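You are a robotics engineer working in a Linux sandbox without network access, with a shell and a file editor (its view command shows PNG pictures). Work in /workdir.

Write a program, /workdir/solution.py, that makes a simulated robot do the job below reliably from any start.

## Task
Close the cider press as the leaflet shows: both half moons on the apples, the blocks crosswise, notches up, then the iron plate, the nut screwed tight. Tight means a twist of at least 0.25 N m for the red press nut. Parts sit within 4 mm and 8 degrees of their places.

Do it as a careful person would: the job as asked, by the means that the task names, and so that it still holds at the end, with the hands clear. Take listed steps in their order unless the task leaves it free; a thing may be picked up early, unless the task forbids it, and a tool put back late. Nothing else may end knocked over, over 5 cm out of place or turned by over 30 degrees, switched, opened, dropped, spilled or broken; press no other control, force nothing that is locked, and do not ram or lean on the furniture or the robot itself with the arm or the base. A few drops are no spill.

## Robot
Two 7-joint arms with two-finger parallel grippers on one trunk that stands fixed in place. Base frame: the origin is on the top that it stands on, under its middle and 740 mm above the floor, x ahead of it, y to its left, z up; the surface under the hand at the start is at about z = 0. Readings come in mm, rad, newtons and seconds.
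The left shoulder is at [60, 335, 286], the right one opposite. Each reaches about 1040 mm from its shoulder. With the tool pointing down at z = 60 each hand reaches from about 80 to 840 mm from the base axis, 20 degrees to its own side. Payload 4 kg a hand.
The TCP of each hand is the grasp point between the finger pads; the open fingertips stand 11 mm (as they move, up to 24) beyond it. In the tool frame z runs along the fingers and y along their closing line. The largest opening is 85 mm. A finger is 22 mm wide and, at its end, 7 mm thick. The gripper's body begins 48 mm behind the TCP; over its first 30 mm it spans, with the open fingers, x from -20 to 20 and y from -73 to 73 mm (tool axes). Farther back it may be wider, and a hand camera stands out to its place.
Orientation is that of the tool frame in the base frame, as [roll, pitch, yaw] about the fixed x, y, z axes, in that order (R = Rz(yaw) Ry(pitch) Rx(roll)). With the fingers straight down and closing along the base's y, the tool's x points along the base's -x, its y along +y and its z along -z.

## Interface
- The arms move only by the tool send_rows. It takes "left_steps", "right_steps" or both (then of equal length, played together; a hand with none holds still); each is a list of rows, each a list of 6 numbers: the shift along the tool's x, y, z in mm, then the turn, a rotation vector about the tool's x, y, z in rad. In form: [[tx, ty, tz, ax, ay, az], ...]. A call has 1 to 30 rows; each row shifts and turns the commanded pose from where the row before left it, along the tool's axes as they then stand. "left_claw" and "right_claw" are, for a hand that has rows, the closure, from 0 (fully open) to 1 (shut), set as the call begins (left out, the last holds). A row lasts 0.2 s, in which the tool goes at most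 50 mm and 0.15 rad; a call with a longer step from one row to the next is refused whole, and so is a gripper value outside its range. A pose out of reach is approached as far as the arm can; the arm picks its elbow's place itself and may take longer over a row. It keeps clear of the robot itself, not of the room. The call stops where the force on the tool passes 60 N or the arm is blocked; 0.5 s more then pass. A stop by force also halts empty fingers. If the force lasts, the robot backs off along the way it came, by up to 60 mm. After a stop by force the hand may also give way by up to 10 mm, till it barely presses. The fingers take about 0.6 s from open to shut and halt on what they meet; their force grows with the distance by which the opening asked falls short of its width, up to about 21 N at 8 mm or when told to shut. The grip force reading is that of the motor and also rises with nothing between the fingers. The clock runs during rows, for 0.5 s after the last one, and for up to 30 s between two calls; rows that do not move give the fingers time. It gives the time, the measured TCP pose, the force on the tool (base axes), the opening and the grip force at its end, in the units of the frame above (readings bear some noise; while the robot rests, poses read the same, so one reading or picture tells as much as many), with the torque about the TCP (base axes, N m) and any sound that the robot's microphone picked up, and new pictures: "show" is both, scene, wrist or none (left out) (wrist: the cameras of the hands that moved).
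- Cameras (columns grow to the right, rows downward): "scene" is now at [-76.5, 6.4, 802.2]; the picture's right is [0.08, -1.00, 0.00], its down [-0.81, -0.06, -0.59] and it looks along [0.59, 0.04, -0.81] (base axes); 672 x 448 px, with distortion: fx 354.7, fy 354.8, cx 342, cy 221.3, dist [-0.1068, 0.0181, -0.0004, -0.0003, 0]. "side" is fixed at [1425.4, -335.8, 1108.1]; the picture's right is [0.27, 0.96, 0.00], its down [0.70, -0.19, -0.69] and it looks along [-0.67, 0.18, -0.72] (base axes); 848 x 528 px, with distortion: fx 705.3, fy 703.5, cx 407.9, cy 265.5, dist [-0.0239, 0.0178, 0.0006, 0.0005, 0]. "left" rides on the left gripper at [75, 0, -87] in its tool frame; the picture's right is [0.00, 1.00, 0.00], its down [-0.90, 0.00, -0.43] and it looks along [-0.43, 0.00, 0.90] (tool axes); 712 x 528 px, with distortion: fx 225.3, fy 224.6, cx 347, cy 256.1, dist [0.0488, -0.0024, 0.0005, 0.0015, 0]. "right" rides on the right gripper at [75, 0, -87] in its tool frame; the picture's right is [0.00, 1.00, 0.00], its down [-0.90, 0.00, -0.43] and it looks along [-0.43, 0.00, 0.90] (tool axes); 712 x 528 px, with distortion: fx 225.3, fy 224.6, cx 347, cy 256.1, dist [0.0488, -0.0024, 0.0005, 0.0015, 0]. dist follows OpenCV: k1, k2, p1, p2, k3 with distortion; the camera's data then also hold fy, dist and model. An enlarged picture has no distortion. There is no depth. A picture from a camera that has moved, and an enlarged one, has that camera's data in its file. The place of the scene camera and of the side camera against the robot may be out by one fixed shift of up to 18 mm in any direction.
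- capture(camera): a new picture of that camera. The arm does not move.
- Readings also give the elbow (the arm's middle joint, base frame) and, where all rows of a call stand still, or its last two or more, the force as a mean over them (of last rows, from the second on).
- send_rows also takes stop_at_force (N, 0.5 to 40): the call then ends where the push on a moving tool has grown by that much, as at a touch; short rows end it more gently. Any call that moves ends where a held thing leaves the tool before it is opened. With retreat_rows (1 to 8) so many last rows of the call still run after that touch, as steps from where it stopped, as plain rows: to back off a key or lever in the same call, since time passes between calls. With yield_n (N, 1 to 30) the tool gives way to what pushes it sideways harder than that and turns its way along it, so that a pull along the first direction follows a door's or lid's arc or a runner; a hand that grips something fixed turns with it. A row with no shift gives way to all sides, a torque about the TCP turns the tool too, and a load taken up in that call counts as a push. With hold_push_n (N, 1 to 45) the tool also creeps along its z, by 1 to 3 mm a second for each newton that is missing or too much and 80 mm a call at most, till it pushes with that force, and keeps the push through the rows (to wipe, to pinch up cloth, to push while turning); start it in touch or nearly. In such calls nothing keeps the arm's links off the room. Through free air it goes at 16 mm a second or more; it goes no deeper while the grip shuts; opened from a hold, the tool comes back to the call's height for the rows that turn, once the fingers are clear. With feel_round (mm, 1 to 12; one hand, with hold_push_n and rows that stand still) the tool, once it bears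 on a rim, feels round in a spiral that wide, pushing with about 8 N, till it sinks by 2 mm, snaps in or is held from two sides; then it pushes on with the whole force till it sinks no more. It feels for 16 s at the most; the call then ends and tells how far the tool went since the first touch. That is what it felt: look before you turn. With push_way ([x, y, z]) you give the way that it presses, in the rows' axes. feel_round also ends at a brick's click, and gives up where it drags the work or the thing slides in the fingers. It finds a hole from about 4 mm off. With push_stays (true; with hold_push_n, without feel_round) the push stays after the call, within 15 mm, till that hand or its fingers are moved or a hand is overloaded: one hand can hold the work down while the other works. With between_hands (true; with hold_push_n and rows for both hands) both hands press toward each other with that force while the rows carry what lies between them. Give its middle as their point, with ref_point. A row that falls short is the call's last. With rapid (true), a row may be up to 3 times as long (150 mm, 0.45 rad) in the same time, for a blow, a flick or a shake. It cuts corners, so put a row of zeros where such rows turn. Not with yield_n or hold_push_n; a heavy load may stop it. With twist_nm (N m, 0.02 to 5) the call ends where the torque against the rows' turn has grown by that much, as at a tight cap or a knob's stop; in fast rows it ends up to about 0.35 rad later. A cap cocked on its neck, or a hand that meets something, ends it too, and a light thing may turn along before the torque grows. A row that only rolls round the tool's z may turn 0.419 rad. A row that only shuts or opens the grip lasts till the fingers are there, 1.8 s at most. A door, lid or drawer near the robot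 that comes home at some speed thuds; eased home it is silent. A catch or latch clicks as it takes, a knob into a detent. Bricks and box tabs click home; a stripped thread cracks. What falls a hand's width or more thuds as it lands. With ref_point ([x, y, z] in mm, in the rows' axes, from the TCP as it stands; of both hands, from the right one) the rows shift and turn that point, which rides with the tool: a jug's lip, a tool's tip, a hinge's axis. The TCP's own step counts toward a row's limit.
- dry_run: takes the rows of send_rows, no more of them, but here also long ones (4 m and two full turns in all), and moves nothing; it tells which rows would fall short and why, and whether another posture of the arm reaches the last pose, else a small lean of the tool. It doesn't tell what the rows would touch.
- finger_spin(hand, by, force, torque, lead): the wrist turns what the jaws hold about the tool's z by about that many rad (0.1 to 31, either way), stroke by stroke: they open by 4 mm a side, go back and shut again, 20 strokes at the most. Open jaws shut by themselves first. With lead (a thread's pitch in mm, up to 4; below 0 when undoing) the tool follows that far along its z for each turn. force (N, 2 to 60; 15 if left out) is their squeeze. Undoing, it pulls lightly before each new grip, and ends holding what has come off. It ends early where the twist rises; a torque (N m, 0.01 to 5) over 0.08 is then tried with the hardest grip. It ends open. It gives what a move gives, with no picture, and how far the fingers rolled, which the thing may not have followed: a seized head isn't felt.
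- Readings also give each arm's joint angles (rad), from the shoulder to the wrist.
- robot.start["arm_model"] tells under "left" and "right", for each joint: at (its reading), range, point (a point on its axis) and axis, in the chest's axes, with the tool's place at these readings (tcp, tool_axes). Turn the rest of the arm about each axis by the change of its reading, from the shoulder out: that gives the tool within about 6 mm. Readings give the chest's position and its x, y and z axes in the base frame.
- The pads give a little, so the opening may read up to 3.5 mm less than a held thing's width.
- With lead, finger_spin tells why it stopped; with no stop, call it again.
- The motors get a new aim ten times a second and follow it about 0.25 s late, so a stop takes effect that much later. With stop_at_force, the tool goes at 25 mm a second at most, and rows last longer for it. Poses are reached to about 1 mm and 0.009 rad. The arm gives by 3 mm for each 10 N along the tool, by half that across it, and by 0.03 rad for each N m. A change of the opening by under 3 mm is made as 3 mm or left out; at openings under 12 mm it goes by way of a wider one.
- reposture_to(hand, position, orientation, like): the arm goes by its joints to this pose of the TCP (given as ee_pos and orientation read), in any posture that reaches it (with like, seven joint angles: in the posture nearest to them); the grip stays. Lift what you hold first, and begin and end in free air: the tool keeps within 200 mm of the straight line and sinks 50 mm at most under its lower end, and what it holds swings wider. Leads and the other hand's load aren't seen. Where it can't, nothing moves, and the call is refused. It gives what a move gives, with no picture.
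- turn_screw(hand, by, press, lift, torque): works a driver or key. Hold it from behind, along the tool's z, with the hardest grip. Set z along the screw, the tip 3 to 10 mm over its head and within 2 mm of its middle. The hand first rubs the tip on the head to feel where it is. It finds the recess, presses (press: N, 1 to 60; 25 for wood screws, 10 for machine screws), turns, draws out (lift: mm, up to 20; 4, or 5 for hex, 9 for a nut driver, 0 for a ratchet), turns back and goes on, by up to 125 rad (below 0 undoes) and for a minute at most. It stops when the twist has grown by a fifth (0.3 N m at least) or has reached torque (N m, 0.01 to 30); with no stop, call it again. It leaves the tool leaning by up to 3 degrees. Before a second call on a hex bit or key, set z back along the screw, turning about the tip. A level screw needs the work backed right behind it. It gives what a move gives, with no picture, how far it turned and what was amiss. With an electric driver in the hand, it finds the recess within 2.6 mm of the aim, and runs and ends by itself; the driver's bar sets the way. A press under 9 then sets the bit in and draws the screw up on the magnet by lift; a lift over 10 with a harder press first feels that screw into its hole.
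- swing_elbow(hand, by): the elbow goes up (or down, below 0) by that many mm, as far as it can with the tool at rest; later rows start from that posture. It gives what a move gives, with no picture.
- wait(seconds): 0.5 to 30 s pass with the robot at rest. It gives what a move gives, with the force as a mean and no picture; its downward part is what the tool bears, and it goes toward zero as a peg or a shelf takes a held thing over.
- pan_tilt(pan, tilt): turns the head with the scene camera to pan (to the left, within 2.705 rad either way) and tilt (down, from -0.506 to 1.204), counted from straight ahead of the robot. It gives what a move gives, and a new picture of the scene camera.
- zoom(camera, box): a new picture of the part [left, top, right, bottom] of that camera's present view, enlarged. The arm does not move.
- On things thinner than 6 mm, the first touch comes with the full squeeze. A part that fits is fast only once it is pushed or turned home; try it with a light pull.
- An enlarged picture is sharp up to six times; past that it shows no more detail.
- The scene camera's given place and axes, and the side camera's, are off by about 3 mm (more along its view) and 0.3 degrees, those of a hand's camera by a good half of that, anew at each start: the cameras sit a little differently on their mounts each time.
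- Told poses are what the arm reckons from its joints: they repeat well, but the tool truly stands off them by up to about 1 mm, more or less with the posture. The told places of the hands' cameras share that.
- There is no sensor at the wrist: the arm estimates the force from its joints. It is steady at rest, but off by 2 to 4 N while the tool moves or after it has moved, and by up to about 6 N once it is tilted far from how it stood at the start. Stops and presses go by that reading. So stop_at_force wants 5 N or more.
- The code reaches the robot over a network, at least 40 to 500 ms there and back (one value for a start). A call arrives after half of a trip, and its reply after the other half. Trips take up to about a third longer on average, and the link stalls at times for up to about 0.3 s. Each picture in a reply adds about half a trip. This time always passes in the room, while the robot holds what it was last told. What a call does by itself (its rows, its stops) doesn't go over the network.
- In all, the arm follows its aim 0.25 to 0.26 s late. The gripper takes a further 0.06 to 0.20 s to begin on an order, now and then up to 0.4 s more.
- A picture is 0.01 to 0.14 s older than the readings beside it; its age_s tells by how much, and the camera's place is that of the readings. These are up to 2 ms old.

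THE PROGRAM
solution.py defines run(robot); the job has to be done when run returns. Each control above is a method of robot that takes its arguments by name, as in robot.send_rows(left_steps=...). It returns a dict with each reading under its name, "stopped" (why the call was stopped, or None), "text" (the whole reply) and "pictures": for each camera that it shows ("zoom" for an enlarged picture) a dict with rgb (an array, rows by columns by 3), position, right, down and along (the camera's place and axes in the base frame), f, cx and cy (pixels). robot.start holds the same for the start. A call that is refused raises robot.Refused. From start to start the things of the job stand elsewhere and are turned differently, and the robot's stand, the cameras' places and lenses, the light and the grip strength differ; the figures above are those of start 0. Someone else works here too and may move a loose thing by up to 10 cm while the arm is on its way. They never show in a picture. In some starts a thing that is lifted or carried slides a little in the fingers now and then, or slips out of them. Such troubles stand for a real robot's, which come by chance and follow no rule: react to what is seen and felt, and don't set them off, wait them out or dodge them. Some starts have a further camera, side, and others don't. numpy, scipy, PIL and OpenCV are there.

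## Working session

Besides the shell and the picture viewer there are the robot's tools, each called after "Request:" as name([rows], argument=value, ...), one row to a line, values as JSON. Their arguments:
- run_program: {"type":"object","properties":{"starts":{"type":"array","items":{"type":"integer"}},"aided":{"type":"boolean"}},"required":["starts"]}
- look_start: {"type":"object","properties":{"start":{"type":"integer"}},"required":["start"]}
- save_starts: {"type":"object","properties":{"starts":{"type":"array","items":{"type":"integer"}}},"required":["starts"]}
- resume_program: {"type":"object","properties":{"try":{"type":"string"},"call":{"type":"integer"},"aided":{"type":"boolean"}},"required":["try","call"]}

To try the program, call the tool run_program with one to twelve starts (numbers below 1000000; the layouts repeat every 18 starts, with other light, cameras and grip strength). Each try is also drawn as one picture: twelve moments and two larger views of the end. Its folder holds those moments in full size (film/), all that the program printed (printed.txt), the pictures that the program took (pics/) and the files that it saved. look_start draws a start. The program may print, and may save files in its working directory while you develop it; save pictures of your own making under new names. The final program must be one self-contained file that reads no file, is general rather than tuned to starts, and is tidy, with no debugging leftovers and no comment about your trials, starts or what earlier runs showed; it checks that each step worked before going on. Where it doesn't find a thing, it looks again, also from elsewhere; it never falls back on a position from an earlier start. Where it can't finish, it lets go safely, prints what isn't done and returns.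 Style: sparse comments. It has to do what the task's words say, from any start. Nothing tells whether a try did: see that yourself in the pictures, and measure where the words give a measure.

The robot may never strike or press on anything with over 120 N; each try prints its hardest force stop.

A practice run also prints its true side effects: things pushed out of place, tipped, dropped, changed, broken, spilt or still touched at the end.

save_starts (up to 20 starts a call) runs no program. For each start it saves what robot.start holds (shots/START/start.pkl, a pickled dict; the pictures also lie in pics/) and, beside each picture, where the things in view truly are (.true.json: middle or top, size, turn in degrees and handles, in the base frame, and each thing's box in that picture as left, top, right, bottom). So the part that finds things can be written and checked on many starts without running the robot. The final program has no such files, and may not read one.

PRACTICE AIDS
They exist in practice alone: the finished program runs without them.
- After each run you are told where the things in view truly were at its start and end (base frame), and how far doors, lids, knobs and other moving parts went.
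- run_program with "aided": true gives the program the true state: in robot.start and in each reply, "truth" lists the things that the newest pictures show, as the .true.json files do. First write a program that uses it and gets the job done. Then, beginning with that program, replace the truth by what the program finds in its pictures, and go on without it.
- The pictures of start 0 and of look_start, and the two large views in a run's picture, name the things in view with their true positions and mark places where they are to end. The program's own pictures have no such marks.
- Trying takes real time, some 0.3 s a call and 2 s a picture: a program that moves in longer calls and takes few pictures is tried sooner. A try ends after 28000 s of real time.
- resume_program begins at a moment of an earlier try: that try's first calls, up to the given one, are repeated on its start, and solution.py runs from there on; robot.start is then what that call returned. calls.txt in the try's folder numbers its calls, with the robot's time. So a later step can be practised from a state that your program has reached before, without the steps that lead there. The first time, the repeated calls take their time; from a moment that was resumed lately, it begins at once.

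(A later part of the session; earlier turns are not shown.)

```bash
cd /workdir && cat src/d_motion.py
```

```text
# ---------------------------------------------------------------- moving

def wedge_shape():
    """The room behind the board that is left to the leaflet."""
    s = Shape()
    s.solid(np.vstack([box((-620, 60), (130, 520), (0,)), box((-620, 60), (260, 520), (275,))]), 0)
    return s


def board_shape():
    s = Shape()
    s.solid(np.vstack([level(BOARD, -20), level(BOARD, BOARD_TOP)]), 0)
    return s


def unknown_shape():
    """The room that the things of the job may take up before they have been found."""
    s = Shape()
    s.solid(box((150, 1200), (-900, 900), (0, 275)), 0)
    return s


SHAPES.update(leaflet=wedge_shape(), board=board_shape(), unknown=unknown_shape())


def hand(gap):
    return hand_shape(int(round(gap)))


class Room:
    """The solids that a move has to keep clear of."""

    FAR = 30.0

    def __init__(self, bodies):
        self.solids = []
        for shape, where in bodies:
            for planes, corners in shape.hulls:
                normals, corners = planes[:, :3] @ where[:3, :3].T, apply(where, corners)
                self.solids.append((normals.T, planes[:, 3] - normals @ where[:3, 3],
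                                    corners.min(0), corners.max(0)))

    def clearance(self, points, radius=0.0):
        """The least distance of the points from the table and the solids, at most FAR."""
        least = min(self.FAR + radius, points[:, 2].min())
        low, high = points.min(0), points.max(0)
        for normals, offsets, a, b in self.solids:
            pad = max(least, 0)
            if (low < b + pad).all() and (high > a - pad).all():
                near = points[points[:, 2] < b[2] + pad]
                near = near[((near > a - pad) & (near < b + pad)).all(1)]
                if len(near):
                    least = min(least, (near @ normals + offsets).max(1).min())
        return least - radius


def between(a, b, shift_step, turn_step):
    """Poses from a (left out) to b in steps no longer than these mm and rad."""
    step = np.r_[b[:3, 3] - a[:3, 3], rotvec(b @ inv(a))]
    n = int(max(np.linalg.norm(step[:3]) / shift_step, np.linalg.norm(step[3:]) / turn_step)) + 1
    return [nudged(a, step * k / n) for k in range(1, n + 1)]


def link_points(joints, tool):
    """Points along the arm from above the shoulder to the back of the hand."""
    line = [0.5 * (joints[1] + joints[3]), joints[3], joints[5], apply(tool, (0, 0, -215))]
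    return np.vstack([np.linspace(a, b, n) for a, b, n in zip(line, line[1:], (5, 8, 4))])


class Arm:
    """One arm with its gripper and camera."""

    LINK, MARGIN = 50.0, 20.0
    CAMERA = np.array([75.0, 0.0, -88.0])

    def __init__(self, name, robot, readings):
        self.name, self.robot, self.readings = name, robot, readings
        chest = pose(np.array(readings["chest axes"]).T, readings["chest position"])
        self.chain = Chain(readings["arm_model"][name], chest)
        self.side = np.sign(self.chain.shoulder[1])
        self.camera_offset = np.zeros(3)
        self.other = None
        self.grip = None
        self.parked = self.calibrated = False

    def call(self, control, **arguments):
        reply = getattr(self.robot, control)(**arguments)
        self.readings.update(reply)
        return reply

    def read(self, what):
        return np.array(self.readings[f"{self.name}_{what}"], float)

    @property
    def tool(self):
        return pose(Rotation.from_euler("xyz", self.read("orientation")).as_matrix(), self.read("ee_pos"))

    @property
    def gap(self):
        return float(self.read("finger_gap"))

    @property
    def joints(self):
        return self.read("joint angles")

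    def holds(self, grip):
        return -4.5 < self.gap - grip.width < 2.5

    def outline(self):
        return link_points(self.chain.forward(self.joints[None])[1][0], self.tool)

    # -- planning

    def posture(self, goal):
        """The most comfortable posture at a pose, and its strain; None if there is none."""
        q = self.chain.postures(goal)
        q = q[(np.abs(q[:, 2]) < 1.9) & (np.abs(q[:, 4]) < 2.2) & (q[:, 5] > 0.1)]
        if not len(q):
            return None, np.inf
        elbow = self.chain.forward(q)[1][:, 3, 2]
        slack = self.chain.slack(q * (1, 1, 1, 0, 1, 1, 1) + (0, 0, 0, 1, 0, 0, 0))
        bend = np.minimum(q[:, 3] - 0.2, self.chain.high[3] - q[:, 3])
        strain = ((elbow.max() - elbow) / 60 + 12 * np.maximum(0.35 - slack, 0)
                  + 6 * np.maximum(0.3 - bend, 0) + 0.1 * np.abs(q[:, 2]) + 2 * np.maximum(0.15 - q[:, 1], 0))
        strain[(slack < 0.1) | (bend < 0.05) | (elbow < 330)] = np.inf
        best = strain.argmin()
        return (q[best] if np.isfinite(strain[best]) else None), strain[best]

    def skin(self, gap=None):
        """Points on the hand and on what it holds, in the tool frame."""
        points = hand(self.gap if gap is None else gap).skin
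        if self.grip is None:
            return points
        return np.vstack([points, apply(inv(self.grip.tool), SHAPES[self.grip.kind].skin)])

    def spans(self, goal):
        wrist = goal[:3, 3] - self.chain.hand * goal[:3, 2]
        return 260 < np.linalg.norm(wrist - self.chain.shoulder) < self.chain.upper + self.chain.fore - 4

    def arm_clearance(self, q, room, parked=False):
        tools, joints, _ = self.chain.forward(q)
        links = np.vstack([link_points(j, t) for j, t in zip(joints, tools)])
        hands = np.vstack([apply(t, [(0, 0, -40), (30, 0, -110)]) for t in tools])
        other = np.vstack([self.other.outline(), apply(self.other.tool, [(0, 0, -40), (30, 0, -110)])])
        bases = [(*arm.chain.shoulder[:2], z) for arm in (self, self.other) for z in (50, 150, 250, 300)]
        mast = [(-60, 0, z) for z in range(50, 900, 80)]
        ours = np.vstack([links, hands])
        theirs = np.vstack([bases, mast] if parked else [bases, mast, other])
        body = np.linalg.norm(ours[:, None] - theirs, axis=2).min() - 150
        return min(room.clearance(links, self.LINK), body)

    def passage(self, start, end, room, margin, skin):
        """Tool poses along a straight joint move; None if it isn't clear."""
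        q = np.linspace(start, end, int(np.abs(end - start).max() / 0.03) + 2)
        if self.arm_clearance(q[::-3], room) < min(10, self.arm_clearance(q[[0, -1]], room) - 3):
            return None
        tools = self.chain.forward(q)[0]
        for stride in (8, 1):
            for k in range(0, len(tools), 6 * stride):
                points = np.vstack([apply(t, skin) for t in tools[k:k + 6 * stride:stride]])
                if room.clearance(points) < margin:
                    return None
        return list(tools)

    def climbs(self, tool, q, room, skin):
        """Ways from a pose up into free air, the shortest first: the tool poses and the last posture."""
        margin = min(10, room.clearance(apply(tool, skin)) - 3)
        inward = unit((self.chain.shoulder - tool[:3, 3]) * (1, 1, 0))
        ways, poses = [], [tool]
        for k in range(18):
            if k in (0, 1, 3, 5, 8, 12, 17) and room.clearance(apply(poses[-1], skin)) > self.MARGIN:
                ways.append((list(poses), q))
            for step in (UP, UP + 0.5 * inward, 0.4 * UP + inward, UP - 0.5 * inward, -tool[:3, 2]):
                higher = shift(*20 * step) @ poses[-1]
                up, there = self.chain.follow(q[None], higher, 6)
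                if there[0] and self.chain.slack(up)[0] > 0.04 and room.clearance(apply(higher, skin)) > margin:
                    q = up[0]
                    poses.append(higher)
                    break
            else:
                break
        return ways

    def route(self, goal, room, gap=None):
        """Tool poses that lead to the goal clear of everything; None if no way is found."""
        end, _ = self.posture(goal)
        if end is None:
            return None
        skin = self.skin() if gap is None else np.vstack([self.skin(), self.skin(gap)])
        ways = itertools.product(self.climbs(self.tool, self.joints, room, skin), self.climbs(goal, end, room, skin))
        for (up, a), (down, b) in sorted(ways, key=lambda way: len(way[0][0]) + len(way[1][0])):
            across = self.passage(a, b, room, self.MARGIN, skin)
            if across is not None:
                return up + across + down[::-1]
        return None

    # -- acting

    def play(self, poses, gap=None, **options):
        """One row for each pose. Returns why the rows were stopped, if they were."""
        if gap is not None:
            options[self.name + "_claw"] = float(np.interp(gap, (0, 23.2, 33.6, 47.2, 85.2), (1, 0.73, 0.607, 0.45, 0)))
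        for k in range(0, len(poses), 30):
            chunk = [self.tool, *poses[k:k + 30]]
            rows = [[*map(float, step[:3, 3]), *map(float, rotvec(step))]
                    for step in (inv(a) @ b for a, b in zip(chunk, chunk[1:]))]
            stopped = self.call("send_rows", **{self.name + "_steps": rows}, **options)["stopped"]
            if stopped:
                return stopped
            if k + 30 < len(poses):
                poses = [*poses[:k + 30], *between(self.tool, poses[k + 30], 45, 0.14), *poses[k + 31:]]
        return None

    def straight(self, goal, step=15.0, **options):
        return self.play(between(self.tool, goal, step, 0.08) + [goal], **options)

    def settle(self, goal):
        """Go to a pose nearby and take out what the arm misses it by."""
        for _ in range(3):
            stopped = self.straight(goal)
            distance, angle = apart(self.tool, goal)
            if stopped or (distance < 0.5 and angle < 0.35):
                return stopped
        return None

    def rest(self):
        """Wait until the arm stands still."""
        for _ in range(6):
            before = self.tool
            self.call("wait", seconds=0.5)
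            if apart(before, self.tool)[0] < 0.7:
                break

    def roll(self, degrees, **options):
        """Turn the tool about its z."""
        rows = int(abs(degrees) / 8) + 1
        steps = [[0, 0, 0, 0, 0, float(np.radians(degrees) / rows)]] * rows + [[0] * 6] * 2
        return self.call("send_rows", **{self.name + "_steps": steps}, **options)["stopped"]

    def set_gap(self, gap):
        self.play([self.tool] * 3, gap)

    def travel(self, goal, room, gap=None):
        path = self.route(goal, room, gap)
        if path is None:
            raise Trouble(f"the {self.name} arm finds no clear way")
        pace, swing = (38, 0.13) if self.grip is None else (28, 0.11)
        poses = [self.tool]
        for now, ahead in zip(path, path[1:]):
            distance, angle = apart(poses[-1], ahead)
            if distance > pace or np.radians(angle) > swing:
                poses += between(poses[-1], now, 48, 0.145)
        poses += between(poses[-1], goal, pace / 2, swing / 2)
        stopped = self.play(poses[1:] + [goal], gap)
        log('    travel', self.name, len(poses), stopped, np.array(apart(self.tool, goal)), 'dq', self.joints - self.posture(goal)[0])
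        if not stopped and max(apart(self.tool, goal)) > 3:
            self.rest()
            log('    lagged', np.array(apart(self.tool, goal)))
            if apart(self.tool, goal)[0] < 30:
                stopped = self.straight(goal)
        if stopped or max(apart(self.tool, goal)) > 8:
            raise Trouble(f"the {self.name} arm did not arrive: {stopped}")

    def unwind(self):
        """Bring a twisted arm back to its easy posture, high above everything."""
        q, _ = self.posture(self.tool)
        if q is not None and np.abs(q - self.joints)[:5].max() > 1.0:
            goal = shift(z=max(0, 420 - self.tool[2, 3])) @ self.tool
            q, _ = self.posture(goal)
            if q is not None and not self.straight(goal, 30):
                try:
                    self.call("reposture_to", hand=self.name, position=goal[:3, 3].tolist(), like=q.tolist(),
                              orientation=Rotation.from_matrix(goal[:3, :3]).as_euler("xyz").tolist())
                    log('    unwound', self.name, self.joints - q)
                except self.robot.Refused as refusal:
                    print(f"The {self.name} arm keeps its posture: {refusal}")

    def picture(self, target=None, radius=None):
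        """A view from the hand's camera, enlarged round the target if one is given."""
        self.rest()
        if target is None:
            picture = self.call("capture", camera=self.name)["pictures"][self.name]
        else:
            picture = self.call("zoom", camera=self.name, box=self.frame(target, radius))["pictures"]["zoom"]
        tool = self.tool
        return View(picture, tool @ shift(*self.camera_offset) @ self.lens[1], [(hand(self.gap), tool)])

    def lens(self):
        """The data of the hand's camera, and its pose on the tool."""
        picture = self.call("capture", camera=self.name)["pictures"][self.name]
        return picture, inv(self.tool) @ camera_pose(picture)

    def frame(self, target, radius):
        """The box of the camera's picture that shows so much round the target points."""
        lens, mount = self.lens
        local = apply(inv(self.tool @ mount), np.atleast_2d(target))
        flat = unit(local)
        around = np.vstack([local + radius * unit(np.cross(flat, axis)) * side
                            for axis in np.eye(3)[:2] for side in (-1, 1)])
        around[:, 2] = np.maximum(around[:, 2], 0.4 * np.linalg.norm(around, axis=1))
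        pixels = cv2.projectPoints(around, np.zeros(3), np.zeros(3), lens_matrix(lens),
                                   np.array(lens["dist"], float))[0][:, 0]
        size = np.array(lens["rgb"].shape[1::-1])
        low = np.clip(pixels.min(0), 0, size - 60)
        return [int(v) for v in (*low, *np.clip(pixels.max(0), low + 60, size))]

    def viewpoint(self, target, distance, room, leans=(0, 12, 24, 36), heads=range(-150, 151, 30)):
        """A tool pose from which the camera looks down at the target."""
        away = np.degrees(np.arctan2(*(target - self.chain.shoulder)[1::-1]))
        options = []
        for lean, toward, head in itertools.product(leans, (180, 135, 225, 90, 270, 0), heads):
            if lean or toward == 180:
                rot = turn("z", away + toward) @ turn("y", lean) @ turn("z", -away - toward) @ tool_down(away + head)
                goal = shift(*target) @ rot @ shift(*(-self.CAMERA - distance * UP))
                options.append((lean / 10 + abs(toward - 180) / 150 + apart(goal, self.tool)[1] / 120, goal))
        best = (np.inf, None)
        for cost, goal in sorted(options, key=lambda o: o[0]):
            if cost > best[0]:
                break
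            q, strain = self.posture(goal)
            if (cost + strain < best[0] and room.clearance(apply(goal, self.skin())) > 20
                    and self.arm_clearance(q[None], room, parked=True) > 15):
                best = (cost + strain, goal)
        return best[1]
```

```bash
cd /workdir && cat src/e_plan.py
```

```text
# ---------------------------------------------------------------- planning grips

class Part:
    def __init__(self, kind, where):
        self.kind, self.shape, self.where = kind, SHAPES[kind], where
        self.seat = None

    @property
    def skin(self):
        return apply(self.where, self.shape.skin)

    @property
    def core(self):
        return 0.85 * self.skin + 0.15 * self.middle

    @property
    def body(self):
        return self.shape, self.where

    @property
    def middle(self):
        return apply(self.where, self.shape.middle)


class Grip:
    """A way to hold a part: the tool's pose in the part's frame."""

    PAD = np.array(list(itertools.product(range(-10, 11, 2), (1,), range(-37, 0, 2))), float)

    def __init__(self, kind, tool, width):
        self.kind, self.tool, self.width = kind, tool, width
        shape = SHAPES[kind]
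        pads = (self.PAD * (1, side * (width / 2 - 1.5), 1) + fingertip(width) * UP for side in (-1, 1))
        self.area = 4 * np.all([shape.contains(apply(tool, pad)) for pad in pads], axis=0).sum()
        lever = apply(tool, fingertip(width) * UP) - shape.middle
        self.cost = 250 / max(self.area, 1) + np.linalg.norm(lever[:2]) / 80


def pinch(kind, frame, x, z, lean, width):
    """The grip with the lower corner of the fingertips at the height z of the frame."""
    tip = shift(x, 0, z + 11 * abs(np.sin(np.radians(lean))))
    return Grip(kind, frame @ tip @ tool_down(0, lean) @ shift(z=-fingertip(width)), width)


def all_grips():
    block = [(x, z, lean) for x in (-41, -36) for z in (2.5, 0, -3.5, -7) for lean in range(-60, 16, 15)]
    block += [(x, z, lean) for x in (0, 6) for z in (2.5, -6) for lean in range(-60, 1, 15)]
    grips = [pinch("block", turn("x", roll) @ turn("z", end), *how, 24)
             for roll in (0, 90, 180, 270) for end in (0, 180) for how in block]
    grips += [pinch("moon", shift(y=38) @ turn("z", head), x, 15.5, lean, 24)
              for head in (-90, 90) for x in (-4, 0, 4) for lean in range(-50, 31, 10)]
    grips += [pinch("plate", turn("z", head), 0, 11, lean, 36)
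              for head in range(0, 360, 30) for lean in (0, -15, -30)]
    grips += [pinch("nut", turn("z", head + skew), 0, z, lean, 36)
              for head in (0, 180) for skew in (0, -22, 22) for z in (6, 10.5, 14.5) for lean in (0, -15, 15, -30)]
    return [g for g in grips if g.area > 55]


GRIPS = all_grips()
ROLLS = {"moon": (0,), "block": (0, 90, 180, 270), "plate": (0,), "nut": (0,)}
SPINS = {"moon": (0,), "block": (0, 180), "plate": range(0, 360, 30), "nut": range(0, 360, 30)}
BACK, NEAR = 75.0, 34.0


def off_plumb(tool):
    return 180 - tilt(tool)


class Transfer:
    """One arm takes a part with one grip and puts it at the target."""

    def __init__(self, cost, arm, part, grip, opening, target):
        self.cost, self.arm, self.part, self.grip, self.opening, self.target = cost, arm, part, grip, opening, target


class Planner:
    """Chooses arm, part and grip among the fixed bodies and the loose parts as they lie now."""

    def __init__(self, arms, fixed, loose, failures):
        self.arms, self.fixed, self.loose, self.failures = arms, fixed, loose, failures
        self.rooms, self.costs = {}, {}

    def room(self, without):
        if without not in self.rooms:
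            self.rooms[without] = Room(self.fixed + [p.body for p in self.loose if p is not without])
        return self.rooms[without]

    def strain(self, arm, tools, room):
        """The worst strain of the arm at these poses."""
        worst = 0.0
        for tool in tools:
            key = arm.name, tool.round(1).tobytes()
            if key not in self.costs:
                self.costs[key] = arm.posture(tool)
            q, strain = self.costs[key]
            if q is None or arm.arm_clearance(q[None], room, parked=True) < 10:
                return np.inf
            worst = max(worst, strain)
        return worst

    def doubt(self, arm, tool):
        """The added cost of a grip that is like one that has failed."""
        return sum(2.0 for other, failed in self.failures if other is arm and max(apart(tool, failed)) < 25)

    def covered(self, part):
        """Whether another loose part lies on this one."""
        room = Room([p.body for p in self.loose if p is not part])
        return min(room.clearance(part.core + rise * UP) for rise in (10, 20, 30)) < -1

    def taking(self, arm, part, where, grip):
        """The cost of taking a part that lies at `where`, and how wide to open for it."""
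        tool, room = where @ grip.tool, self.room(part)
        if not arm.spans(tool) or room.clearance(apply(tool, hand(grip.width).skin)) < 2:
            return np.inf, None
        for play, cost in ((24, 0), (16, 0.4), (9, 1.2)):
            skin = hand(grip.width + play).skin
            clear = room.clearance(np.vstack([apply(tool, skin - back * UP) for back in (0, 15, 40, BACK)]))
            if clear > 2.5:
                cost += self.strain(arm, (tool, tool @ shift(z=-BACK), shift(z=40) @ tool), room)
                return cost + 0.2 * max(5 - clear, 0), grip.width + play
        return np.inf, None

    def leaving(self, arm, part, target, grip):
        """The cost of leaving a part at the target, and how far above it the fingers have to let go."""
        tool, room = target @ grip.tool, self.room(part)
        if arm.spans(tool):
            skin = np.vstack([apply(tool, hand(grip.width + play).skin - back * UP)
                              for play, back in ((0, 0), (8, 0), (8, 25))])
            for drop in np.arange(0.5, 7.6 if part.kind == "block" else 2.6, 0.5):
                clear = room.clearance(skin + drop * UP)
                if clear > 1.3:
                    return 0.3 * drop + self.strain(arm, (tool, shift(z=70) @ tool), room), drop
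                if clear < -8:
                    break
        return np.inf, None

    def transfer(self, places, targets, limit=np.inf, lean=62):
        """The best way to bring one of the parts, each lying at its place, to one of the targets."""
        options = []
        for (part, where), grip in itertools.product(places, GRIPS):
            if grip.kind == part.kind and off_plumb(where @ grip.tool) < 62:
                for k, target in enumerate(targets):
                    leans = np.array([off_plumb(m @ grip.tool) for m in (where, target)])
                    if leans[1] < lean:
                        options.append((grip.cost + ((leans / 35) ** 2).sum(), part, where, grip, k))
        best, taken, left = None, {}, {}
        for (cost, part, where, grip, k), arm in itertools.product(sorted(options, key=lambda o: o[0]), self.arms):
            if cost > limit - 0.25:
                break
            if (arm, part, grip) not in taken:
                taken[arm, part, grip] = self.taking(arm, part, where, grip)
            extra, opening = taken[arm, part, grip]
            cost += extra + 0.3 * arm.parked + self.doubt(arm, where @ grip.tool)
            if cost < limit - 0.25:
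                if (arm, part.kind, grip, k) not in left:
                    left[arm, part.kind, grip, k] = self.leaving(arm, part, targets[k], grip)[0]
                cost += left[arm, part.kind, grip, k]
                if cost < limit:
                    best, limit = Transfer(cost, arm, part, grip, opening, targets[k]), cost
        return best

    def spots(self, part, board):
        """Free places on the board, the best first."""
        room, options = self.room(part), []
        for x, y in itertools.product(range(-275, 276, 25), range(-145, 56, 25)):
            at = apply(board, (x, y, BOARD_TOP))
            free = min(room.clearance(at + ring(radius, 31, count=16)) for radius in (40, 75))
            free = min([free] + [np.linalg.norm(p.skin - at, axis=1).min() - 70
                                 for p in self.loose if p is not part] + [np.hypot(x, y) - 185])
            if free > 0:
                comfort = min(abs(np.linalg.norm((at - arm.chain.shoulder)[:2]) - 500) for arm in self.arms)
                options.append((comfort / 60 - free / 10 + np.linalg.norm(at - part.middle) / 200, at))
        chosen = []
        for _, at in sorted(options, key=lambda o: o[0]):
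            if all(np.linalg.norm(at - other) > 70 for other in chosen):
                chosen.append(at)
        return chosen

    @staticmethod
    def rests(part, spot, lies):
        """Poses in which the part can rest at a spot."""
        poses = [turn("z", yaw) @ lie @ shift(*-part.shape.middle) for yaw in range(0, 360, 30) for lie in lies]
        return [shift(*spot - apply(m, part.shape.skin)[:, 2].min() * UP) @ m for m in poses]

    def detour(self, part, where, spot, targets, stops, limit):
        """The first leg of the best way to the targets that lays the part down so many times."""
        if not stops:
            return self.transfer([(part, where)], targets, limit, 5 if part.kind == "nut" else 62)
        kinds = [[np.eye(4)]]
        if part.kind == "block" and tilt(where) > 50 and abs(where[2, 0]) < 0.7:
            side = turn("x", 90 * round(np.arctan2(*where[2, 1:3]) / (np.pi / 2)))
            kinds = [[turn("y", 90), turn("y", -90)], [side]][:stops]
        best = None
        for lies in kinds:
            rests = self.rests(part, spot, lies)
            for _ in range(5 - stops):
                first = self.transfer([(part, where)], rests, limit - 2)
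                if first is None:
                    break
                rests = [rest for rest in rests if rest is not first.target]
                onward = self.detour(part, first.target, spot, targets, stops - 1, limit - first.cost - 1)
                if onward is not None:
                    first.cost += onward.cost + 1
                    best, limit = first, first.cost
        return best

    def choose(self, parts, seats, board):
        """The next transfer of one of the parts toward one of the seats, and whether it ends there."""
        kind = parts[0].kind
        targets = [seat @ turn("z", spin) for seat in seats for spin in SPINS[kind]]
        best = direct = self.transfer([(p, p.where) for p in parts], targets, lean=5 if kind == "nut" else 62)
        for stops, rank in itertools.product((1, 2, 3), range(3)):
            if best is not None and (best is not direct or best.cost < 7 or stops > 1):
                break
            for part in parts:
                for spot in self.spots(part, board)[rank:rank + 1]:
                    best = self.detour(part, part.where, spot, targets, stops, best.cost if best else np.inf) or best
        return best and (best, best is direct)

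    def asides(self, part, board):
        """Lists of poses on the board for a part that is in the way, upright ones first."""
        lies = [[np.eye(4)]] + [[turn("x", roll) for roll in ROLLS[part.kind][1:]]] * (part.kind == "block")
        return [self.rests(part, spot, lie) for lie in lies for spot in self.spots(part, board)[:3]]


def block_seats(layer):
    return [turn("z", 90 * layer + side) @ shift(26, 0, PULP + 25 + 20 * layer) @ turn("z", 90) for side in (0, 180)]


# The seats of the parts from the bottom up, in the frame of the press.
LAYERS = [("moon", [turn("z", side) @ shift(z=PULP) for side in (0, 180)]),
          *(("block", block_seats(layer)) for layer in range(3)),
          ("plate", [shift(z=PULP + 77)]), ("nut", [shift(z=THREAD)])]
```

```bash
cd /workdir && cat src/f_find.py
```

```text
# ---------------------------------------------------------------- finding things

class Chart:
    """A level grid of places onto which pictures are laid."""

    def __init__(self, frame, x, y, pitch):
        self.frame, self.pitch = frame, pitch
        self.local = np.dstack(np.meshgrid(np.arange(*x, pitch), np.arange(*y, pitch), 0.0))

    def places(self, z):
        return apply(self.frame, self.local + z * UP)

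    def tone(self, view, z):
        """The picture's tones at the height z, and where it has any."""
        places = self.places(z)
        pixels = view.project(places).astype(np.float32)
        blur = 0.4 * self.pitch * view.scale(places.mean((0, 1)))
        tone = cv2.GaussianBlur(view.tone, (0, 0), blur) if blur > 0.9 else view.tone
        inside = ((pixels > 2) & (pixels < view.size - 3)).all(2)
        return cv2.remap(tone, pixels, None, cv2.INTER_LINEAR, borderMode=cv2.BORDER_REPLICATE), inside

    def edge_field(self, view, z):
        """Edges as vectors of twice their angle, so that both sides of a thing count alike."""
        tone, inside = self.tone(view, z)
        dx, dy = (cv2.Sobel(tone, -1, *order, scale=0.25) for order in ((1, 0), (0, 1)))
        power = (dx * dx + dy * dy).sum(2)
        field = np.dstack([(dx * dx - dy * dy).sum(2), 2 * (dx * dy).sum(2)])
        field *= (inside / (power + 0.07 ** 2 + 0.4 * cv2.GaussianBlur(power, (0, 0), 2)))[..., None]
        return cv2.GaussianBlur(field, (0, 0), 0.7)

    def mean_at(self, values, points, weights=1.0):
        """The mean of the values at these points, with their origin at each place."""
        cells = np.round(points[:, :2] / self.pitch).astype(int)
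        half = np.abs(cells).max()
        stencil = np.zeros((2 * half + 1, 2 * half + 1), np.float32)
        np.add.at(stencil, (cells[:, 1] + half, cells[:, 0] + half), weights)
        return cv2.filter2D(values.astype(np.float32), -1, stencil / len(points), borderType=cv2.BORDER_CONSTANT)

    def edge_score(self, field, points, tangents):
        """How well these edges suit the field."""
        angle = 2 * np.arctan2(tangents[:, 1], tangents[:, 0]) + np.pi
        return self.mean_at(field[..., 0], points, np.cos(angle)) + self.mean_at(field[..., 1], points, np.sin(angle))

    def ring_mean(self, values, inner, outer):
        half = int(outer / self.pitch)
        radius = np.hypot(*np.mgrid[-half:half + 1, -half:half + 1]) * self.pitch
        stencil = ((radius >= inner) & (radius <= outer)).astype(np.float32)
        return cv2.filter2D(values.astype(np.float32), -1, stencil / stencil.sum())

    def peaks(self, score, count, spacing):
        """Rows and columns of the highest peaks."""
        size = 2 * int(spacing / self.pitch) + 1
        rows, columns = np.nonzero(score >= cv2.dilate(score, np.ones((size, size), np.uint8)))
        return [(rows[k], columns[k]) for k in np.argsort(-score[rows, columns])[:count]]


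def redness(tone):
    return np.clip((tone[..., 1] - 1.2 * tone[..., 2] - 0.5) / 0.6, 0, 1)


def press_guesses(view):
    """Places where a picture shows bright pulp in a darker basket on a red tray."""
    chart = Chart(np.eye(4), (-100, 1100), (-600, 600), 3.0)
    tone, inside = chart.tone(view, PULP + 8)
    contrast = chart.ring_mean(tone[..., 0], 0, 60) - chart.ring_mean(tone[..., 0], 70, 84)
    tray, shown = chart.tone(view, 48)
    red = np.minimum(chart.ring_mean(redness(tray) * shown, 88, 106), 0.2)
    score = np.tanh(contrast) * (0.02 + red) * inside
    return [chart.places(0)[peak] for peak in chart.peaks(score, 3, 60) if score[peak] > 0.06]


def press_from_above(view, guess):
    """The fit of the press, but for a turn by whole staves, to a view into its basket."""
    shape, fits = SHAPES["press"], []
    chart = Chart(shift(*guess[:2]), (-180, 180), (-180, 180), 1.5)
    field, top = chart.edge_field(view, RIM), np.abs(shape.points[:, 2] - RIM) < 1
    for yaw in range(0, 18, 3):
        score = chart.edge_score(field, *(apply(turn("z", yaw), v[top]) for v in (shape.points, shape.tangents)))
        start = shift(*chart.places(0)[chart.peaks(score, 1, 20)[0]]) @ turn("z", yaw)
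        fits.append(fit(shape, start, [view], (4, 4, 8, 0.2, 0.2, 2)))
    return surest(fits)


def press_heading(view, press):
    """The press turned by whole staves so that its spout lies as the picture shows; None if it doesn't."""
    def red(where):
        spout = apply(where, box((-3, 3), (-127, -122, -117), (49.5,)))
        return np.append(redness(view.tones(spout, [(SHAPES["press"], where)])), 0).mean()

    best = max((press @ turn("z", 18 * k) for k in range(20)), key=red)
    return best if red(best) > 0.55 else None


class Lie:
    """A way in which a part lies, with the edges that it then shows at about one height."""

    def __init__(self, kind, rot, low, high, yaws):
        self.kind, self.yaws = kind, yaws
        shape = SHAPES[kind]
        self.pose = rot @ shift(*-shape.middle)
        self.pose = shift(z=-apply(self.pose, shape.skin)[:, 2].min()) @ self.pose
        points, tangents = shape.edges(apply(inv(self.pose), 1e4 * UP))
        points, tangents = apply(self.pose, points), apply(rot, tangents)
        keep = (points[:, 2] > low) & (points[:, 2] < high) & (np.abs(tangents[:, 2]) < 0.3)
        self.points, self.tangents, self.height = points[keep], tangents[keep], points[keep, 2].mean()

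    def guesses(self, view, chart, floor, count):
        """Scores and poses for the part lying so at the height of this floor."""
        field, (tone, inside) = chart.edge_field(view, floor + self.height), chart.tone(view, floor + self.height)
        oak, scores = view.oak(tone) * (1 - redness(tone)) * inside, []
        for yaw in self.yaws:
            points, tangents = (apply(turn("z", yaw), v) for v in (self.points, self.tangents))
            scores.append(chart.edge_score(field, points, tangents))
            if self.kind == "block":
                scores[-1] = (scores[-1] + 0.15) * chart.mean_at(oak, 0.85 * points) ** 2
        scores = np.array(scores)
        red = chart.ring_mean(redness(tone), 9, 17)
        best = scores.max(0) * (red if self.kind == "nut" else 1 - red)
        return [(best[peak], chart.frame @ shift(*chart.local[peak] + floor * UP)
                 @ turn("z", self.yaws[scores[:, peak[0], peak[1]].argmax()]) @ self.pose)
                for peak in chart.peaks(best, count, 12)]


LIES = [Lie("moon", np.eye(4), 12.95, 19, range(0, 360, 6)),
        Lie("block", np.eye(4), 19, 25, range(0, 180, 6)),
        Lie("block", turn("x", 180), 19, 25, range(0, 180, 6)),
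        Lie("plate", np.eye(4), 7, 9, [0]),
        Lie("nut", np.eye(4), 14, 25, range(0, 180, 9))]
ODD_LIES = [Lie("moon", turn("x", 180), 30, 32, range(0, 360, 6)),
            Lie("block", turn("y", 90), 100, 105, range(0, 90, 10)),
            Lie("plate", turn("x", 180), 25, 27, [0])]
COUNTS = {"moon": 2, "block": 6, "plate": 1, "nut": 1}
SURE = 0.43


def swung(shape, where, step):
    """The pose shifted and turned about the shape's middle."""
    return nudged(where @ shift(*shape.middle), step) @ shift(*-shape.middle)


def hover_height(shape, where, board):
    """How far a part is above the board or the table."""
    points = apply(inv(board) @ where, shape.skin)
    over = ((points[:, :2] > BOARD.min(0)) & (points[:, :2] < BOARD.max(0))).all(1)
    return (points[:, 2] - BOARD_TOP * over).min()


def resting_starts(shape, guess, view, board):
    """The guess, as it is and tipped over the board's edge, each let down along its line of sight."""
    starts, middle = [], apply(guess, shape.middle)
    axes = np.vstack([guess[:3, :2].T, board[:3, :2].T])
    for step in np.radians(17) * np.vstack([np.zeros(3), axes, -axes]):
        start = swung(shape, guess, np.r_[0, 0, 0, step])
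        fall = hover_height(shape, start, board)
        starts.append((fall, shift(*view.ground(view.project(middle), middle[2] - fall) - middle) @ start))
    return [start for fall, start in starts if fall > starts[0][0] - 5]


def hops(kind, where, eye):
    """Poses that could be mistaken for this one."""
    shape = SHAPES[kind]
    sight = unit(apply(where, shape.middle) - eye)
    axes = np.vstack([where[:3, :3].T, -where[:3, :3].T])
    steps = [np.r_[0, 0, 0, np.radians(13) * axis] for axis in axes]
    steps += [np.r_[way * sight, 0, 0, 0] for way in (-16, -7, 7, 16)]
    steps += [np.r_[way * axes[0], 0, 0, 0] for way in (-26, -11, 11, 26) if kind == "block"]
    steps += [np.r_[0, 0, 0, np.radians(roll) * axes[0]] for roll in (ROLLS[kind][1:] or (180,))]
    return [swung(shape, where, step) for step in steps]


def recognise(kind, starts, views, others, rounds=0):
    """The best fit from these starts, whichever side is up, then from so many rounds of poses like it."""
    def best_of(poses, *schedules):
        return surest(fit(SHAPES[kind], where, views, (5, 5, 4, 8, 8, 6), reaches, others)
                      for where in poses for reaches in schedules)

    best = best_of(starts, (7, 4, 2.5, 1.5), (3, 2, 1.5))
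    if best.share < 0.15 and not rounds:
        return best
    best = best_of([best.where @ turn("x", roll) for roll in ROLLS[kind]], (4, 2.5, 1.5, 1))
    for _ in range(rounds):
        other = best_of(hops(kind, best.where, views[0].eye), (5, 3, 2, 1.5, 1))
        if other.evidence < best.evidence + 2:
            break
        best = other
    return best


def levelled(shape, seen, view, others):
    """The fit with the part lying flat on a face, if that suits the picture nearly as well."""
    axes = np.hstack([seen.where[:3, :3], -seen.where[:3, :3]]).T
    lean = np.cross(axes[axes[:, 2].argmax()], UP)
    flat = fit(shape, swung(shape, seen.where, np.r_[0, 0, 0, lean]), [view], (3, 3, 3, 0.1, 0.1, 3), (3, 2, 1.5, 1), others)
    return flat if np.linalg.norm(lean) < 0.15 and flat.share > 0.8 * seen.share else seen


def fit_seated(part, view, others, spin=0):
    """The fit of a part that was laid level. A block can't roll in its notches."""
    start = part.where @ turn("z", spin)
    play = (2, 2, 1.5, 0.1 if part.kind == "block" else 1.5, 1.5, 3)
    return surest(fit(part.shape, start, [view], play, reaches, others, start[:3, :3])
                  for reaches in ((4, 2.5, 1.5, 1), (2, 1.5, 1)))


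def overlap(a, b):
    """The share of the smaller part's inside that lies in the other."""
    if np.linalg.norm(a.middle - b.middle) > 140:
        return 0.0
    return max(y.shape.contains(apply(inv(y.where), x.core)).mean() for x, y in ((a, b), (b, a)))


def rated(kind, seen, view, others):
    """A fit as a part, with its share marked down where little of it shows or its colour is wrong."""
    part = Part(kind, seen.where)
    tones = view.tones(part.core, others)
    shown = len(tones) / len(part.core)
    colour = np.clip(2 * view.oak(tones).sum() / max(len(tones), 1) - 0.6, 0, 1) if kind == "block" else 1
    return seen.share * min(0.6 + 0.4 * shown, 1.25 * shown) * colour, part


def parts_on_board(view, chart, others, kinds):
    """The parts that a picture shows on the board or the table, each with its rating."""
    room, found = Room(others), []
    for lie in (lie for lie in LIES if lie.kind in kinds):
        shape = SHAPES[lie.kind]
        for score, guess in lie.guesses(view, chart, 9, 2 * COUNTS[lie.kind]):
            taken = any(rating > 0.53 and overlap(part, Part(lie.kind, guess)) > 0.15 for rating, part in found)
            if score > 0.2 and not taken and room.clearance(apply(guess, [shape.middle])) > 0:
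                starts = resting_starts(shape, guess, view, chart.frame)
                seen = recognise(lie.kind, starts, [view], others)
                if 0.12 < seen.share < 0.53:
                    seen = recognise(lie.kind, [seen.where], [view], others, 3)
                if seen.share > 0.2 and abs(hover_height(shape, seen.where, chart.frame)) < 8:
                    found.append(rated(lie.kind, seen, view, others))
    return found


def parts_anyhow(view, chart, floors, others, kind):
    """The parts of a kind that a picture shows lying on or leaning against other things."""
    shape, room, trials = SHAPES[kind], Room(others), []
    for lie, floor in itertools.product((lie for lie in LIES + ODD_LIES if lie.kind == kind), floors):
        for _, guess in lie.guesses(view, chart, floor, 14):
            if room.clearance(apply(guess, [shape.middle])) > 0:
                tips = [swung(shape, guess, np.r_[0, 0, 0, step]) for step in
                        np.radians(22) * np.vstack([np.zeros(3), guess[:3, :2].T, -guess[:3, :2].T])]
                trials.append(surest(fit(shape, tip, [view], (6, 6, 8, 10, 10, 6), (7, 4, 2.5), others) for tip in tips))
    found = []
    for trial in sorted(trials, key=lambda t: -t.evidence)[:6]:
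        seen = recognise(kind, [trial.where], [view], others, 5)
        if -5 < room.clearance(apply(seen.where, shape.skin)) < 8:
            found.append(rated(kind, seen, view, others))
    return found


def conceals(view, front, back):
    """Whether one part would hide most of another in a picture."""
    return view.sees(back.skin, [front.body]).sum() < 0.5 * view.sees(back.skin).sum()


def best_parts(found, wanted, least):
    """The best of the parts found that don't lie in each other, as many of each kind as are wanted."""
    parts = []
    for rating, part in sorted(found, key=lambda f: -f[0]):
        if (rating > least and sum(p.kind == part.kind for p in parts) < wanted[part.kind]
                and all(overlap(part, p) < 0.1 for p in parts)):
            parts.append(part)
    return parts
```

```bash
cd /workdir && cat src/g_job.py
```

```text
# ---------------------------------------------------------------- keeping track

class Changed(Trouble):
    """A part lies otherwise than was thought, and is now known better."""


class Bench:
    """What is known about the things on the table, and the looking that keeps it true."""

    def __init__(self, robot):
        readings = dict(robot.start)
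        self.arms = [Arm(name, robot, readings) for name in HANDS]
        self.arms[0].other, self.arms[1].other = self.arms[::-1]
        self.press = self.board = self.held = self.lost_at = None
        self.loose, self.stack, self.mirages, self.failures = [], [], [], []

    def planner(self):
        if self.board is None:
            return Planner(self.arms, [(SHAPES["unknown"], np.eye(4))], [], [])
        fixed = [(SHAPES["press"], self.press), (SHAPES["board"], self.board), (SHAPES["leaflet"], self.board)]
        return Planner(self.arms, fixed + [p.body for p in self.stack], self.loose, self.failures)

    def room(self):
        return self.planner().room(self.held)

    def bodies(self, without=None):
        return [(SHAPES["press"], self.press)] + [p.body for p in self.stack + self.loose if p is not without]

    def on_press(self, part):
        return np.hypot(*(part.middle - self.press[:3, 3])[:2]) < 110 and part.middle[2] > 100

    def park(self, arm):
        if not arm.parked:
            arm.travel(shift(400, arm.side * 560, 420) @ tool_down(0), self.room())
            arm.unwind()
            arm.parked = True

    def use(self, arm):
        self.park(arm.other)
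        arm.parked = False

    def go_over(self, target, distance, arms=None, **choices):
        """Bring a hand's camera over the target. Returns that arm, or None if neither gets there."""
        for arm in arms or self.nearest_arms(target):
            goal = arm.viewpoint(target, distance, self.room(), **choices)
            if goal is not None:
                self.use(arm)
                arm.travel(goal, self.room(), 60)
                return arm
        return None

    def nearest_arms(self, target):
        return sorted(self.arms, key=lambda arm: np.linalg.norm(arm.chain.shoulder - target) + 100 * arm.parked)

    # -- the press

    def press_sightings(self):
        """Places where the press may stand: where it was, seen from the head, seen from the hands."""
        if self.press is not None:
            yield self.press[:3, 3]
        for pan in (0.1, 0.6, -0.5):
            yield from press_guesses(View(self.arms[0].call("pan_tilt", pan=pan, tilt=0.9)["pictures"]["scene"]))
        for y in (250, -200, 0):
            arm = self.go_over(np.array([500.0, y, RIM]), 400)
            if arm is not None:
                yield from press_guesses(arm.picture())

    def find_press(self):
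        for place in self.press_sightings():
            top = place * (1, 1, 0) + RIM * UP
            arm = self.go_over(top, 290)
            if arm is not None:
                view = arm.picture(top, 190)
                seen = press_from_above(view, place)
                log('press', place, seen.share, seen.where); shot(view, [(SHAPES['press'], seen.where)], 'press')
                where = press_heading(view, seen.where) if seen.share > 0.35 else None
                if where is not None:
                    self.move_press(shift(*where[:2, 3]) @ turn("z", heading(where)))
                    return
        raise Trouble("the press was not found")

    def move_press(self, where):
        if self.board is None:
            self.board = where
        for part in self.stack + [p for p in self.loose if self.on_press(p) and p is not self.held]:
            part.where = where @ inv(self.press) @ part.where
        self.press = where

    def fit_press(self, view, play):
        return fit(SHAPES["press"], self.press, [view], (play, play, play, 0.1, 0.1, 1),
                   (1.5 * play, play, 1.5, 1), self.bodies()[1:])

    def anchor(self, view):
        """Take the press to stand where this picture shows it."""
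        seen = self.fit_press(view, 2.5)
        log('  press', seen.share, inv(self.press) @ seen.where)
        if seen.share < 0.3:
            shot(view, [(SHAPES['press'], seen.where)], 'nopress')
            raise Trouble("the press is not where it was")
        self.move_press(shift(*seen.where[:3, 3]) @ turn("z", heading(seen.where)))

    def calibrate(self, arm):
        """Find how the hand's camera sits on its mount from views of the press with the hand turned."""
        rows, sides = [np.c_[np.zeros((3, 2)), 0.1 * np.eye(3)]], [np.zeros(3)]
        top = apply(self.press, RIM * UP)
        for heads in ((0, 20, -20), (110, 130, 90), (-110, -130, -90)):
            if self.go_over(top, 240, [arm], heads=heads):
                seen = self.fit_press(arm.picture(top, 100), 5)
                log('  calib', seen.share, inv(self.press) @ seen.where)
                if seen.share > 0.4:
                    rows.append(np.c_[np.eye(3)[:, :2], -arm.tool[:3, :3]])
                    sides.append(seen.where[:3, 3])
        if len(rows) > 1:
            solution = np.linalg.lstsq(np.vstack(rows), np.concatenate(sides), rcond=None)[0]
            log('  offset', arm.name, solution, np.abs(np.vstack(rows) @ solution - np.concatenate(sides)).max())
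            arm.camera_offset = arm.camera_offset + solution[2:]
            self.move_press(shift(*solution[:2]) @ turn("z", heading(self.press)))
        arm.calibrated = True

    def look_from_above(self, target, distance):
        """Like go_over, with a camera that is calibrated."""
        for arm in self.nearest_arms(target):
            if not arm.calibrated:
                self.calibrate(arm)
            if self.go_over(target, distance, [arm]):
                return arm
        return None

    # -- the stack

    def misfit(self, part, seat):
        """Whether a part lies too far from a seat, which is given in the frame of the press."""
        off = inv(self.press @ seat) @ part.where
        way = apply(off, part.shape.middle) - part.shape.middle
        spin = {"moon": wrap(heading(off)), "block": wrap(heading(off), 180)}.get(part.kind, 0)
        low, high = (-13, 4) if part.kind == "nut" else (-3, 2.2)
        return np.hypot(*way[:2]) > 3 or not low < way[2] < high or tilt(off) > 3.5 or abs(spin) > 5

    def open_seats(self):
        """The kind of part that comes next and its free seats; None if all are taken."""
        for kind, seats in LAYERS:
            free = [seat for seat in seats if all(p.seat is not seat for p in self.stack)]
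            if free:
                return kind, free
        return None

    def admit(self):
        """Loose parts that lie on the next free seats join the stack."""
        for part in sorted(self.loose, key=lambda p: p.middle[2]):
            kind, seats = self.open_seats() or (None, [])
            for seat in seats:
                if part.kind == kind and not self.misfit(part, seat):
                    part.seat = seat
                    self.loose.remove(part)
                    self.stack.append(part)

    def check_stack(self, view):
        """Parts that have left their seats count as loose again, and so do those above them."""
        for part in self.stack[::-1]:
            others = self.bodies(part)
            if view.sees(part.skin, others).mean() < 0.6:
                continue
            spins = range(-90, 90, 15) if part.kind == "nut" else (0,)
            seen = surest(fit_seated(part, view, others, spin) for spin in spins)
            log('  stack', part.kind, seen.share, inv(part.where) @ seen.where)
            if seen.share < 0.3 or self.misfit(Part(part.kind, seen.where), part.seat):
                shot(view, [(part.shape, seen.where)], 'unseated')
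                gone = [p for p in self.stack if p is part or p.seat[2, 3] > part.seat[2, 3]]
                self.stack = [p for p in self.stack if p not in gone]
                self.loose += gone
                return False
        return True

    # -- the loose parts

    def wanted(self):
        return {kind: n - sum(p.kind == kind for p in self.stack) for kind, n in COUNTS.items()}

    def missing(self):
        return [kind for kind, n in self.wanted().items() if sum(p.kind == kind for p in self.loose) < n]

    def chart(self, middle, radius):
        x, y, _ = apply(inv(self.board), middle)
        return Chart(self.board, (x - radius, x + radius), (y - radius, y + radius), 2.0)

    def sights(self, target, distance, radius, offsets):
        """Enlarged pictures from above the target, each with a chart of what it shows."""
        arm = self.look_from_above(target, distance)
        for offset in offsets if arm is not None else ():
            middle = target + self.board[:3, :2] @ offset
            yield arm.picture(middle, radius + 5), self.chart(middle, radius)

    def board_sights(self, places):
        targets = [apply(self.board, (x, y, 20)) for x, y in places]
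        for target in sorted(targets, key=lambda at: self.nearest_arms(at)[0].parked):
            yield from self.sights(target, 470, 180, itertools.product((-115, 115), repeat=2))

    def survey(self):
        """Find all parts that are not on their seats, from more places as long as one is missing."""
        found, sights, top = [], [], apply(self.press, RIM * UP)

        def choose(least):
            real = [(rating, part) for rating, part in found
                    if rating > 0.55 or all(overlap(part, mirage) < 0.5 for mirage in self.mirages)]
            self.loose = best_parts(real, self.wanted(), least)

        def look(view, chart):
            others = self.bodies()[:1 + len(self.stack)]
            for part in known:
                if view.sees(part.skin, others).mean() > 0.6:
                    found.append(rated(part.kind, recognise(part.kind, [part.where], [view], others), view, others))
            new = parts_on_board(view, chart, others, [kind for kind, n in self.wanted().items() if n])
            shot(view, [p.body for _, p in new], 'tile')
            found.extend(new)
            sights.append((view, chart, (9, 34)))

        def look_closer():
            choose(SURE)
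            while sights and self.missing():
                view, chart, floors = sights.pop()
                for kind in self.missing():
                    new = parts_anyhow(view, chart, floors, self.bodies() + [(SHAPES["board"], self.board)], kind)
                    log('  closer', kind, floors, [(round(float(r), 2), p.middle.round()) for r, p in new]); shot(view, [p.body for _, p in sorted(new, key=lambda f: -f[0])[:2]], 'closer')
                    found.extend(f for f in new if not any(conceals(view, f[1], p) for p in self.loose))
                choose(SURE)

        def leads():
            if self.lost_at is not None:
                yield self.lost_at
            for _, part in sorted(found, key=lambda f: -f[0]):
                if part.kind in self.missing() and all(overlap(part, p) < 0.1 for p in self.loose):
                    yield part.middle

        into_press = []
        if self.stack or self.lost_at is not None:
            into_press = list(self.sights(top + 30 * UP, 260, 130, [(0, 0)]))
            while into_press and not self.check_stack(into_press[0][0]):
                pass
        known = list(self.loose)
        for sight in itertools.chain(into_press, self.board_sights([(230, -70), (-230, -70)])):
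            look(*sight)
        heights = sorted({PULP, RIM, *(20 * round(p.skin[:, 2].max() / 20) for p in self.stack[-3:])})
        sights.extend((view, chart, heights) for view, chart in into_press)
        choose(SURE)
        visited = [top]
        for place in leads():
            if self.missing() and len(visited) < 5 and all(np.hypot(*(place - v)[:2]) > 60 for v in visited):
                visited.append(place)
                log('  lead', place, self.missing())
                for sight in self.sights(place * (1, 1, 0) + 20 * UP, 300, 150, [(0, 0)]):
                    look(*sight)
                choose(SURE)
        look_closer()
        for places in ([(0, -200)], [(-330, -170)], [(330, -170)], [(-330, 60)], [(330, 60)], [(0, 130)]):
            if self.missing():
                for sight in self.board_sights(places):
                    look(*sight)
                look_closer()
        choose(SURE - 0.1)
        self.admit()
        self.lost_at = None
        log('survey', len(self.stack), [(p.kind[0], round(float(s), 2), round(tilt(p.where))) for s, p in sorted(found, key=lambda f: -f[0]) if p in self.loose], 'rest', [(p.kind[0], round(float(s), 2)) for s, p in found if s > .3 and all(overlap(p, q) < 0.1 for q in self.loose)])

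    def locate(self, arm, part):
        """Measure a part from close by."""
        view, others = arm.picture(part.middle, 85), self.bodies(part)
        afresh = parts_on_board(view, self.chart(part.middle, 130), others, [part.kind])
        seen = recognise(part.kind, [part.where] + [p.where for rating, p in afresh if rating > SURE], [view], others, 4)
        log('  locate', seen.share, inv(part.where) @ seen.where, 'gap %.1f' % hover_height(part.shape, seen.where, self.board)); shot(view, [(part.shape, seen.where)], 'locate')
        if seen.share < 0.38:
            self.mirages.append(Part(part.kind, part.where))
            raise Trouble(f"the {part.kind} is not where it was")
        distance, angle = apart(part.where @ shift(*part.shape.middle), seen.where @ shift(*part.shape.middle))
        part.where = seen.where
        if distance > 8 or angle > 8:
            raise Changed
```

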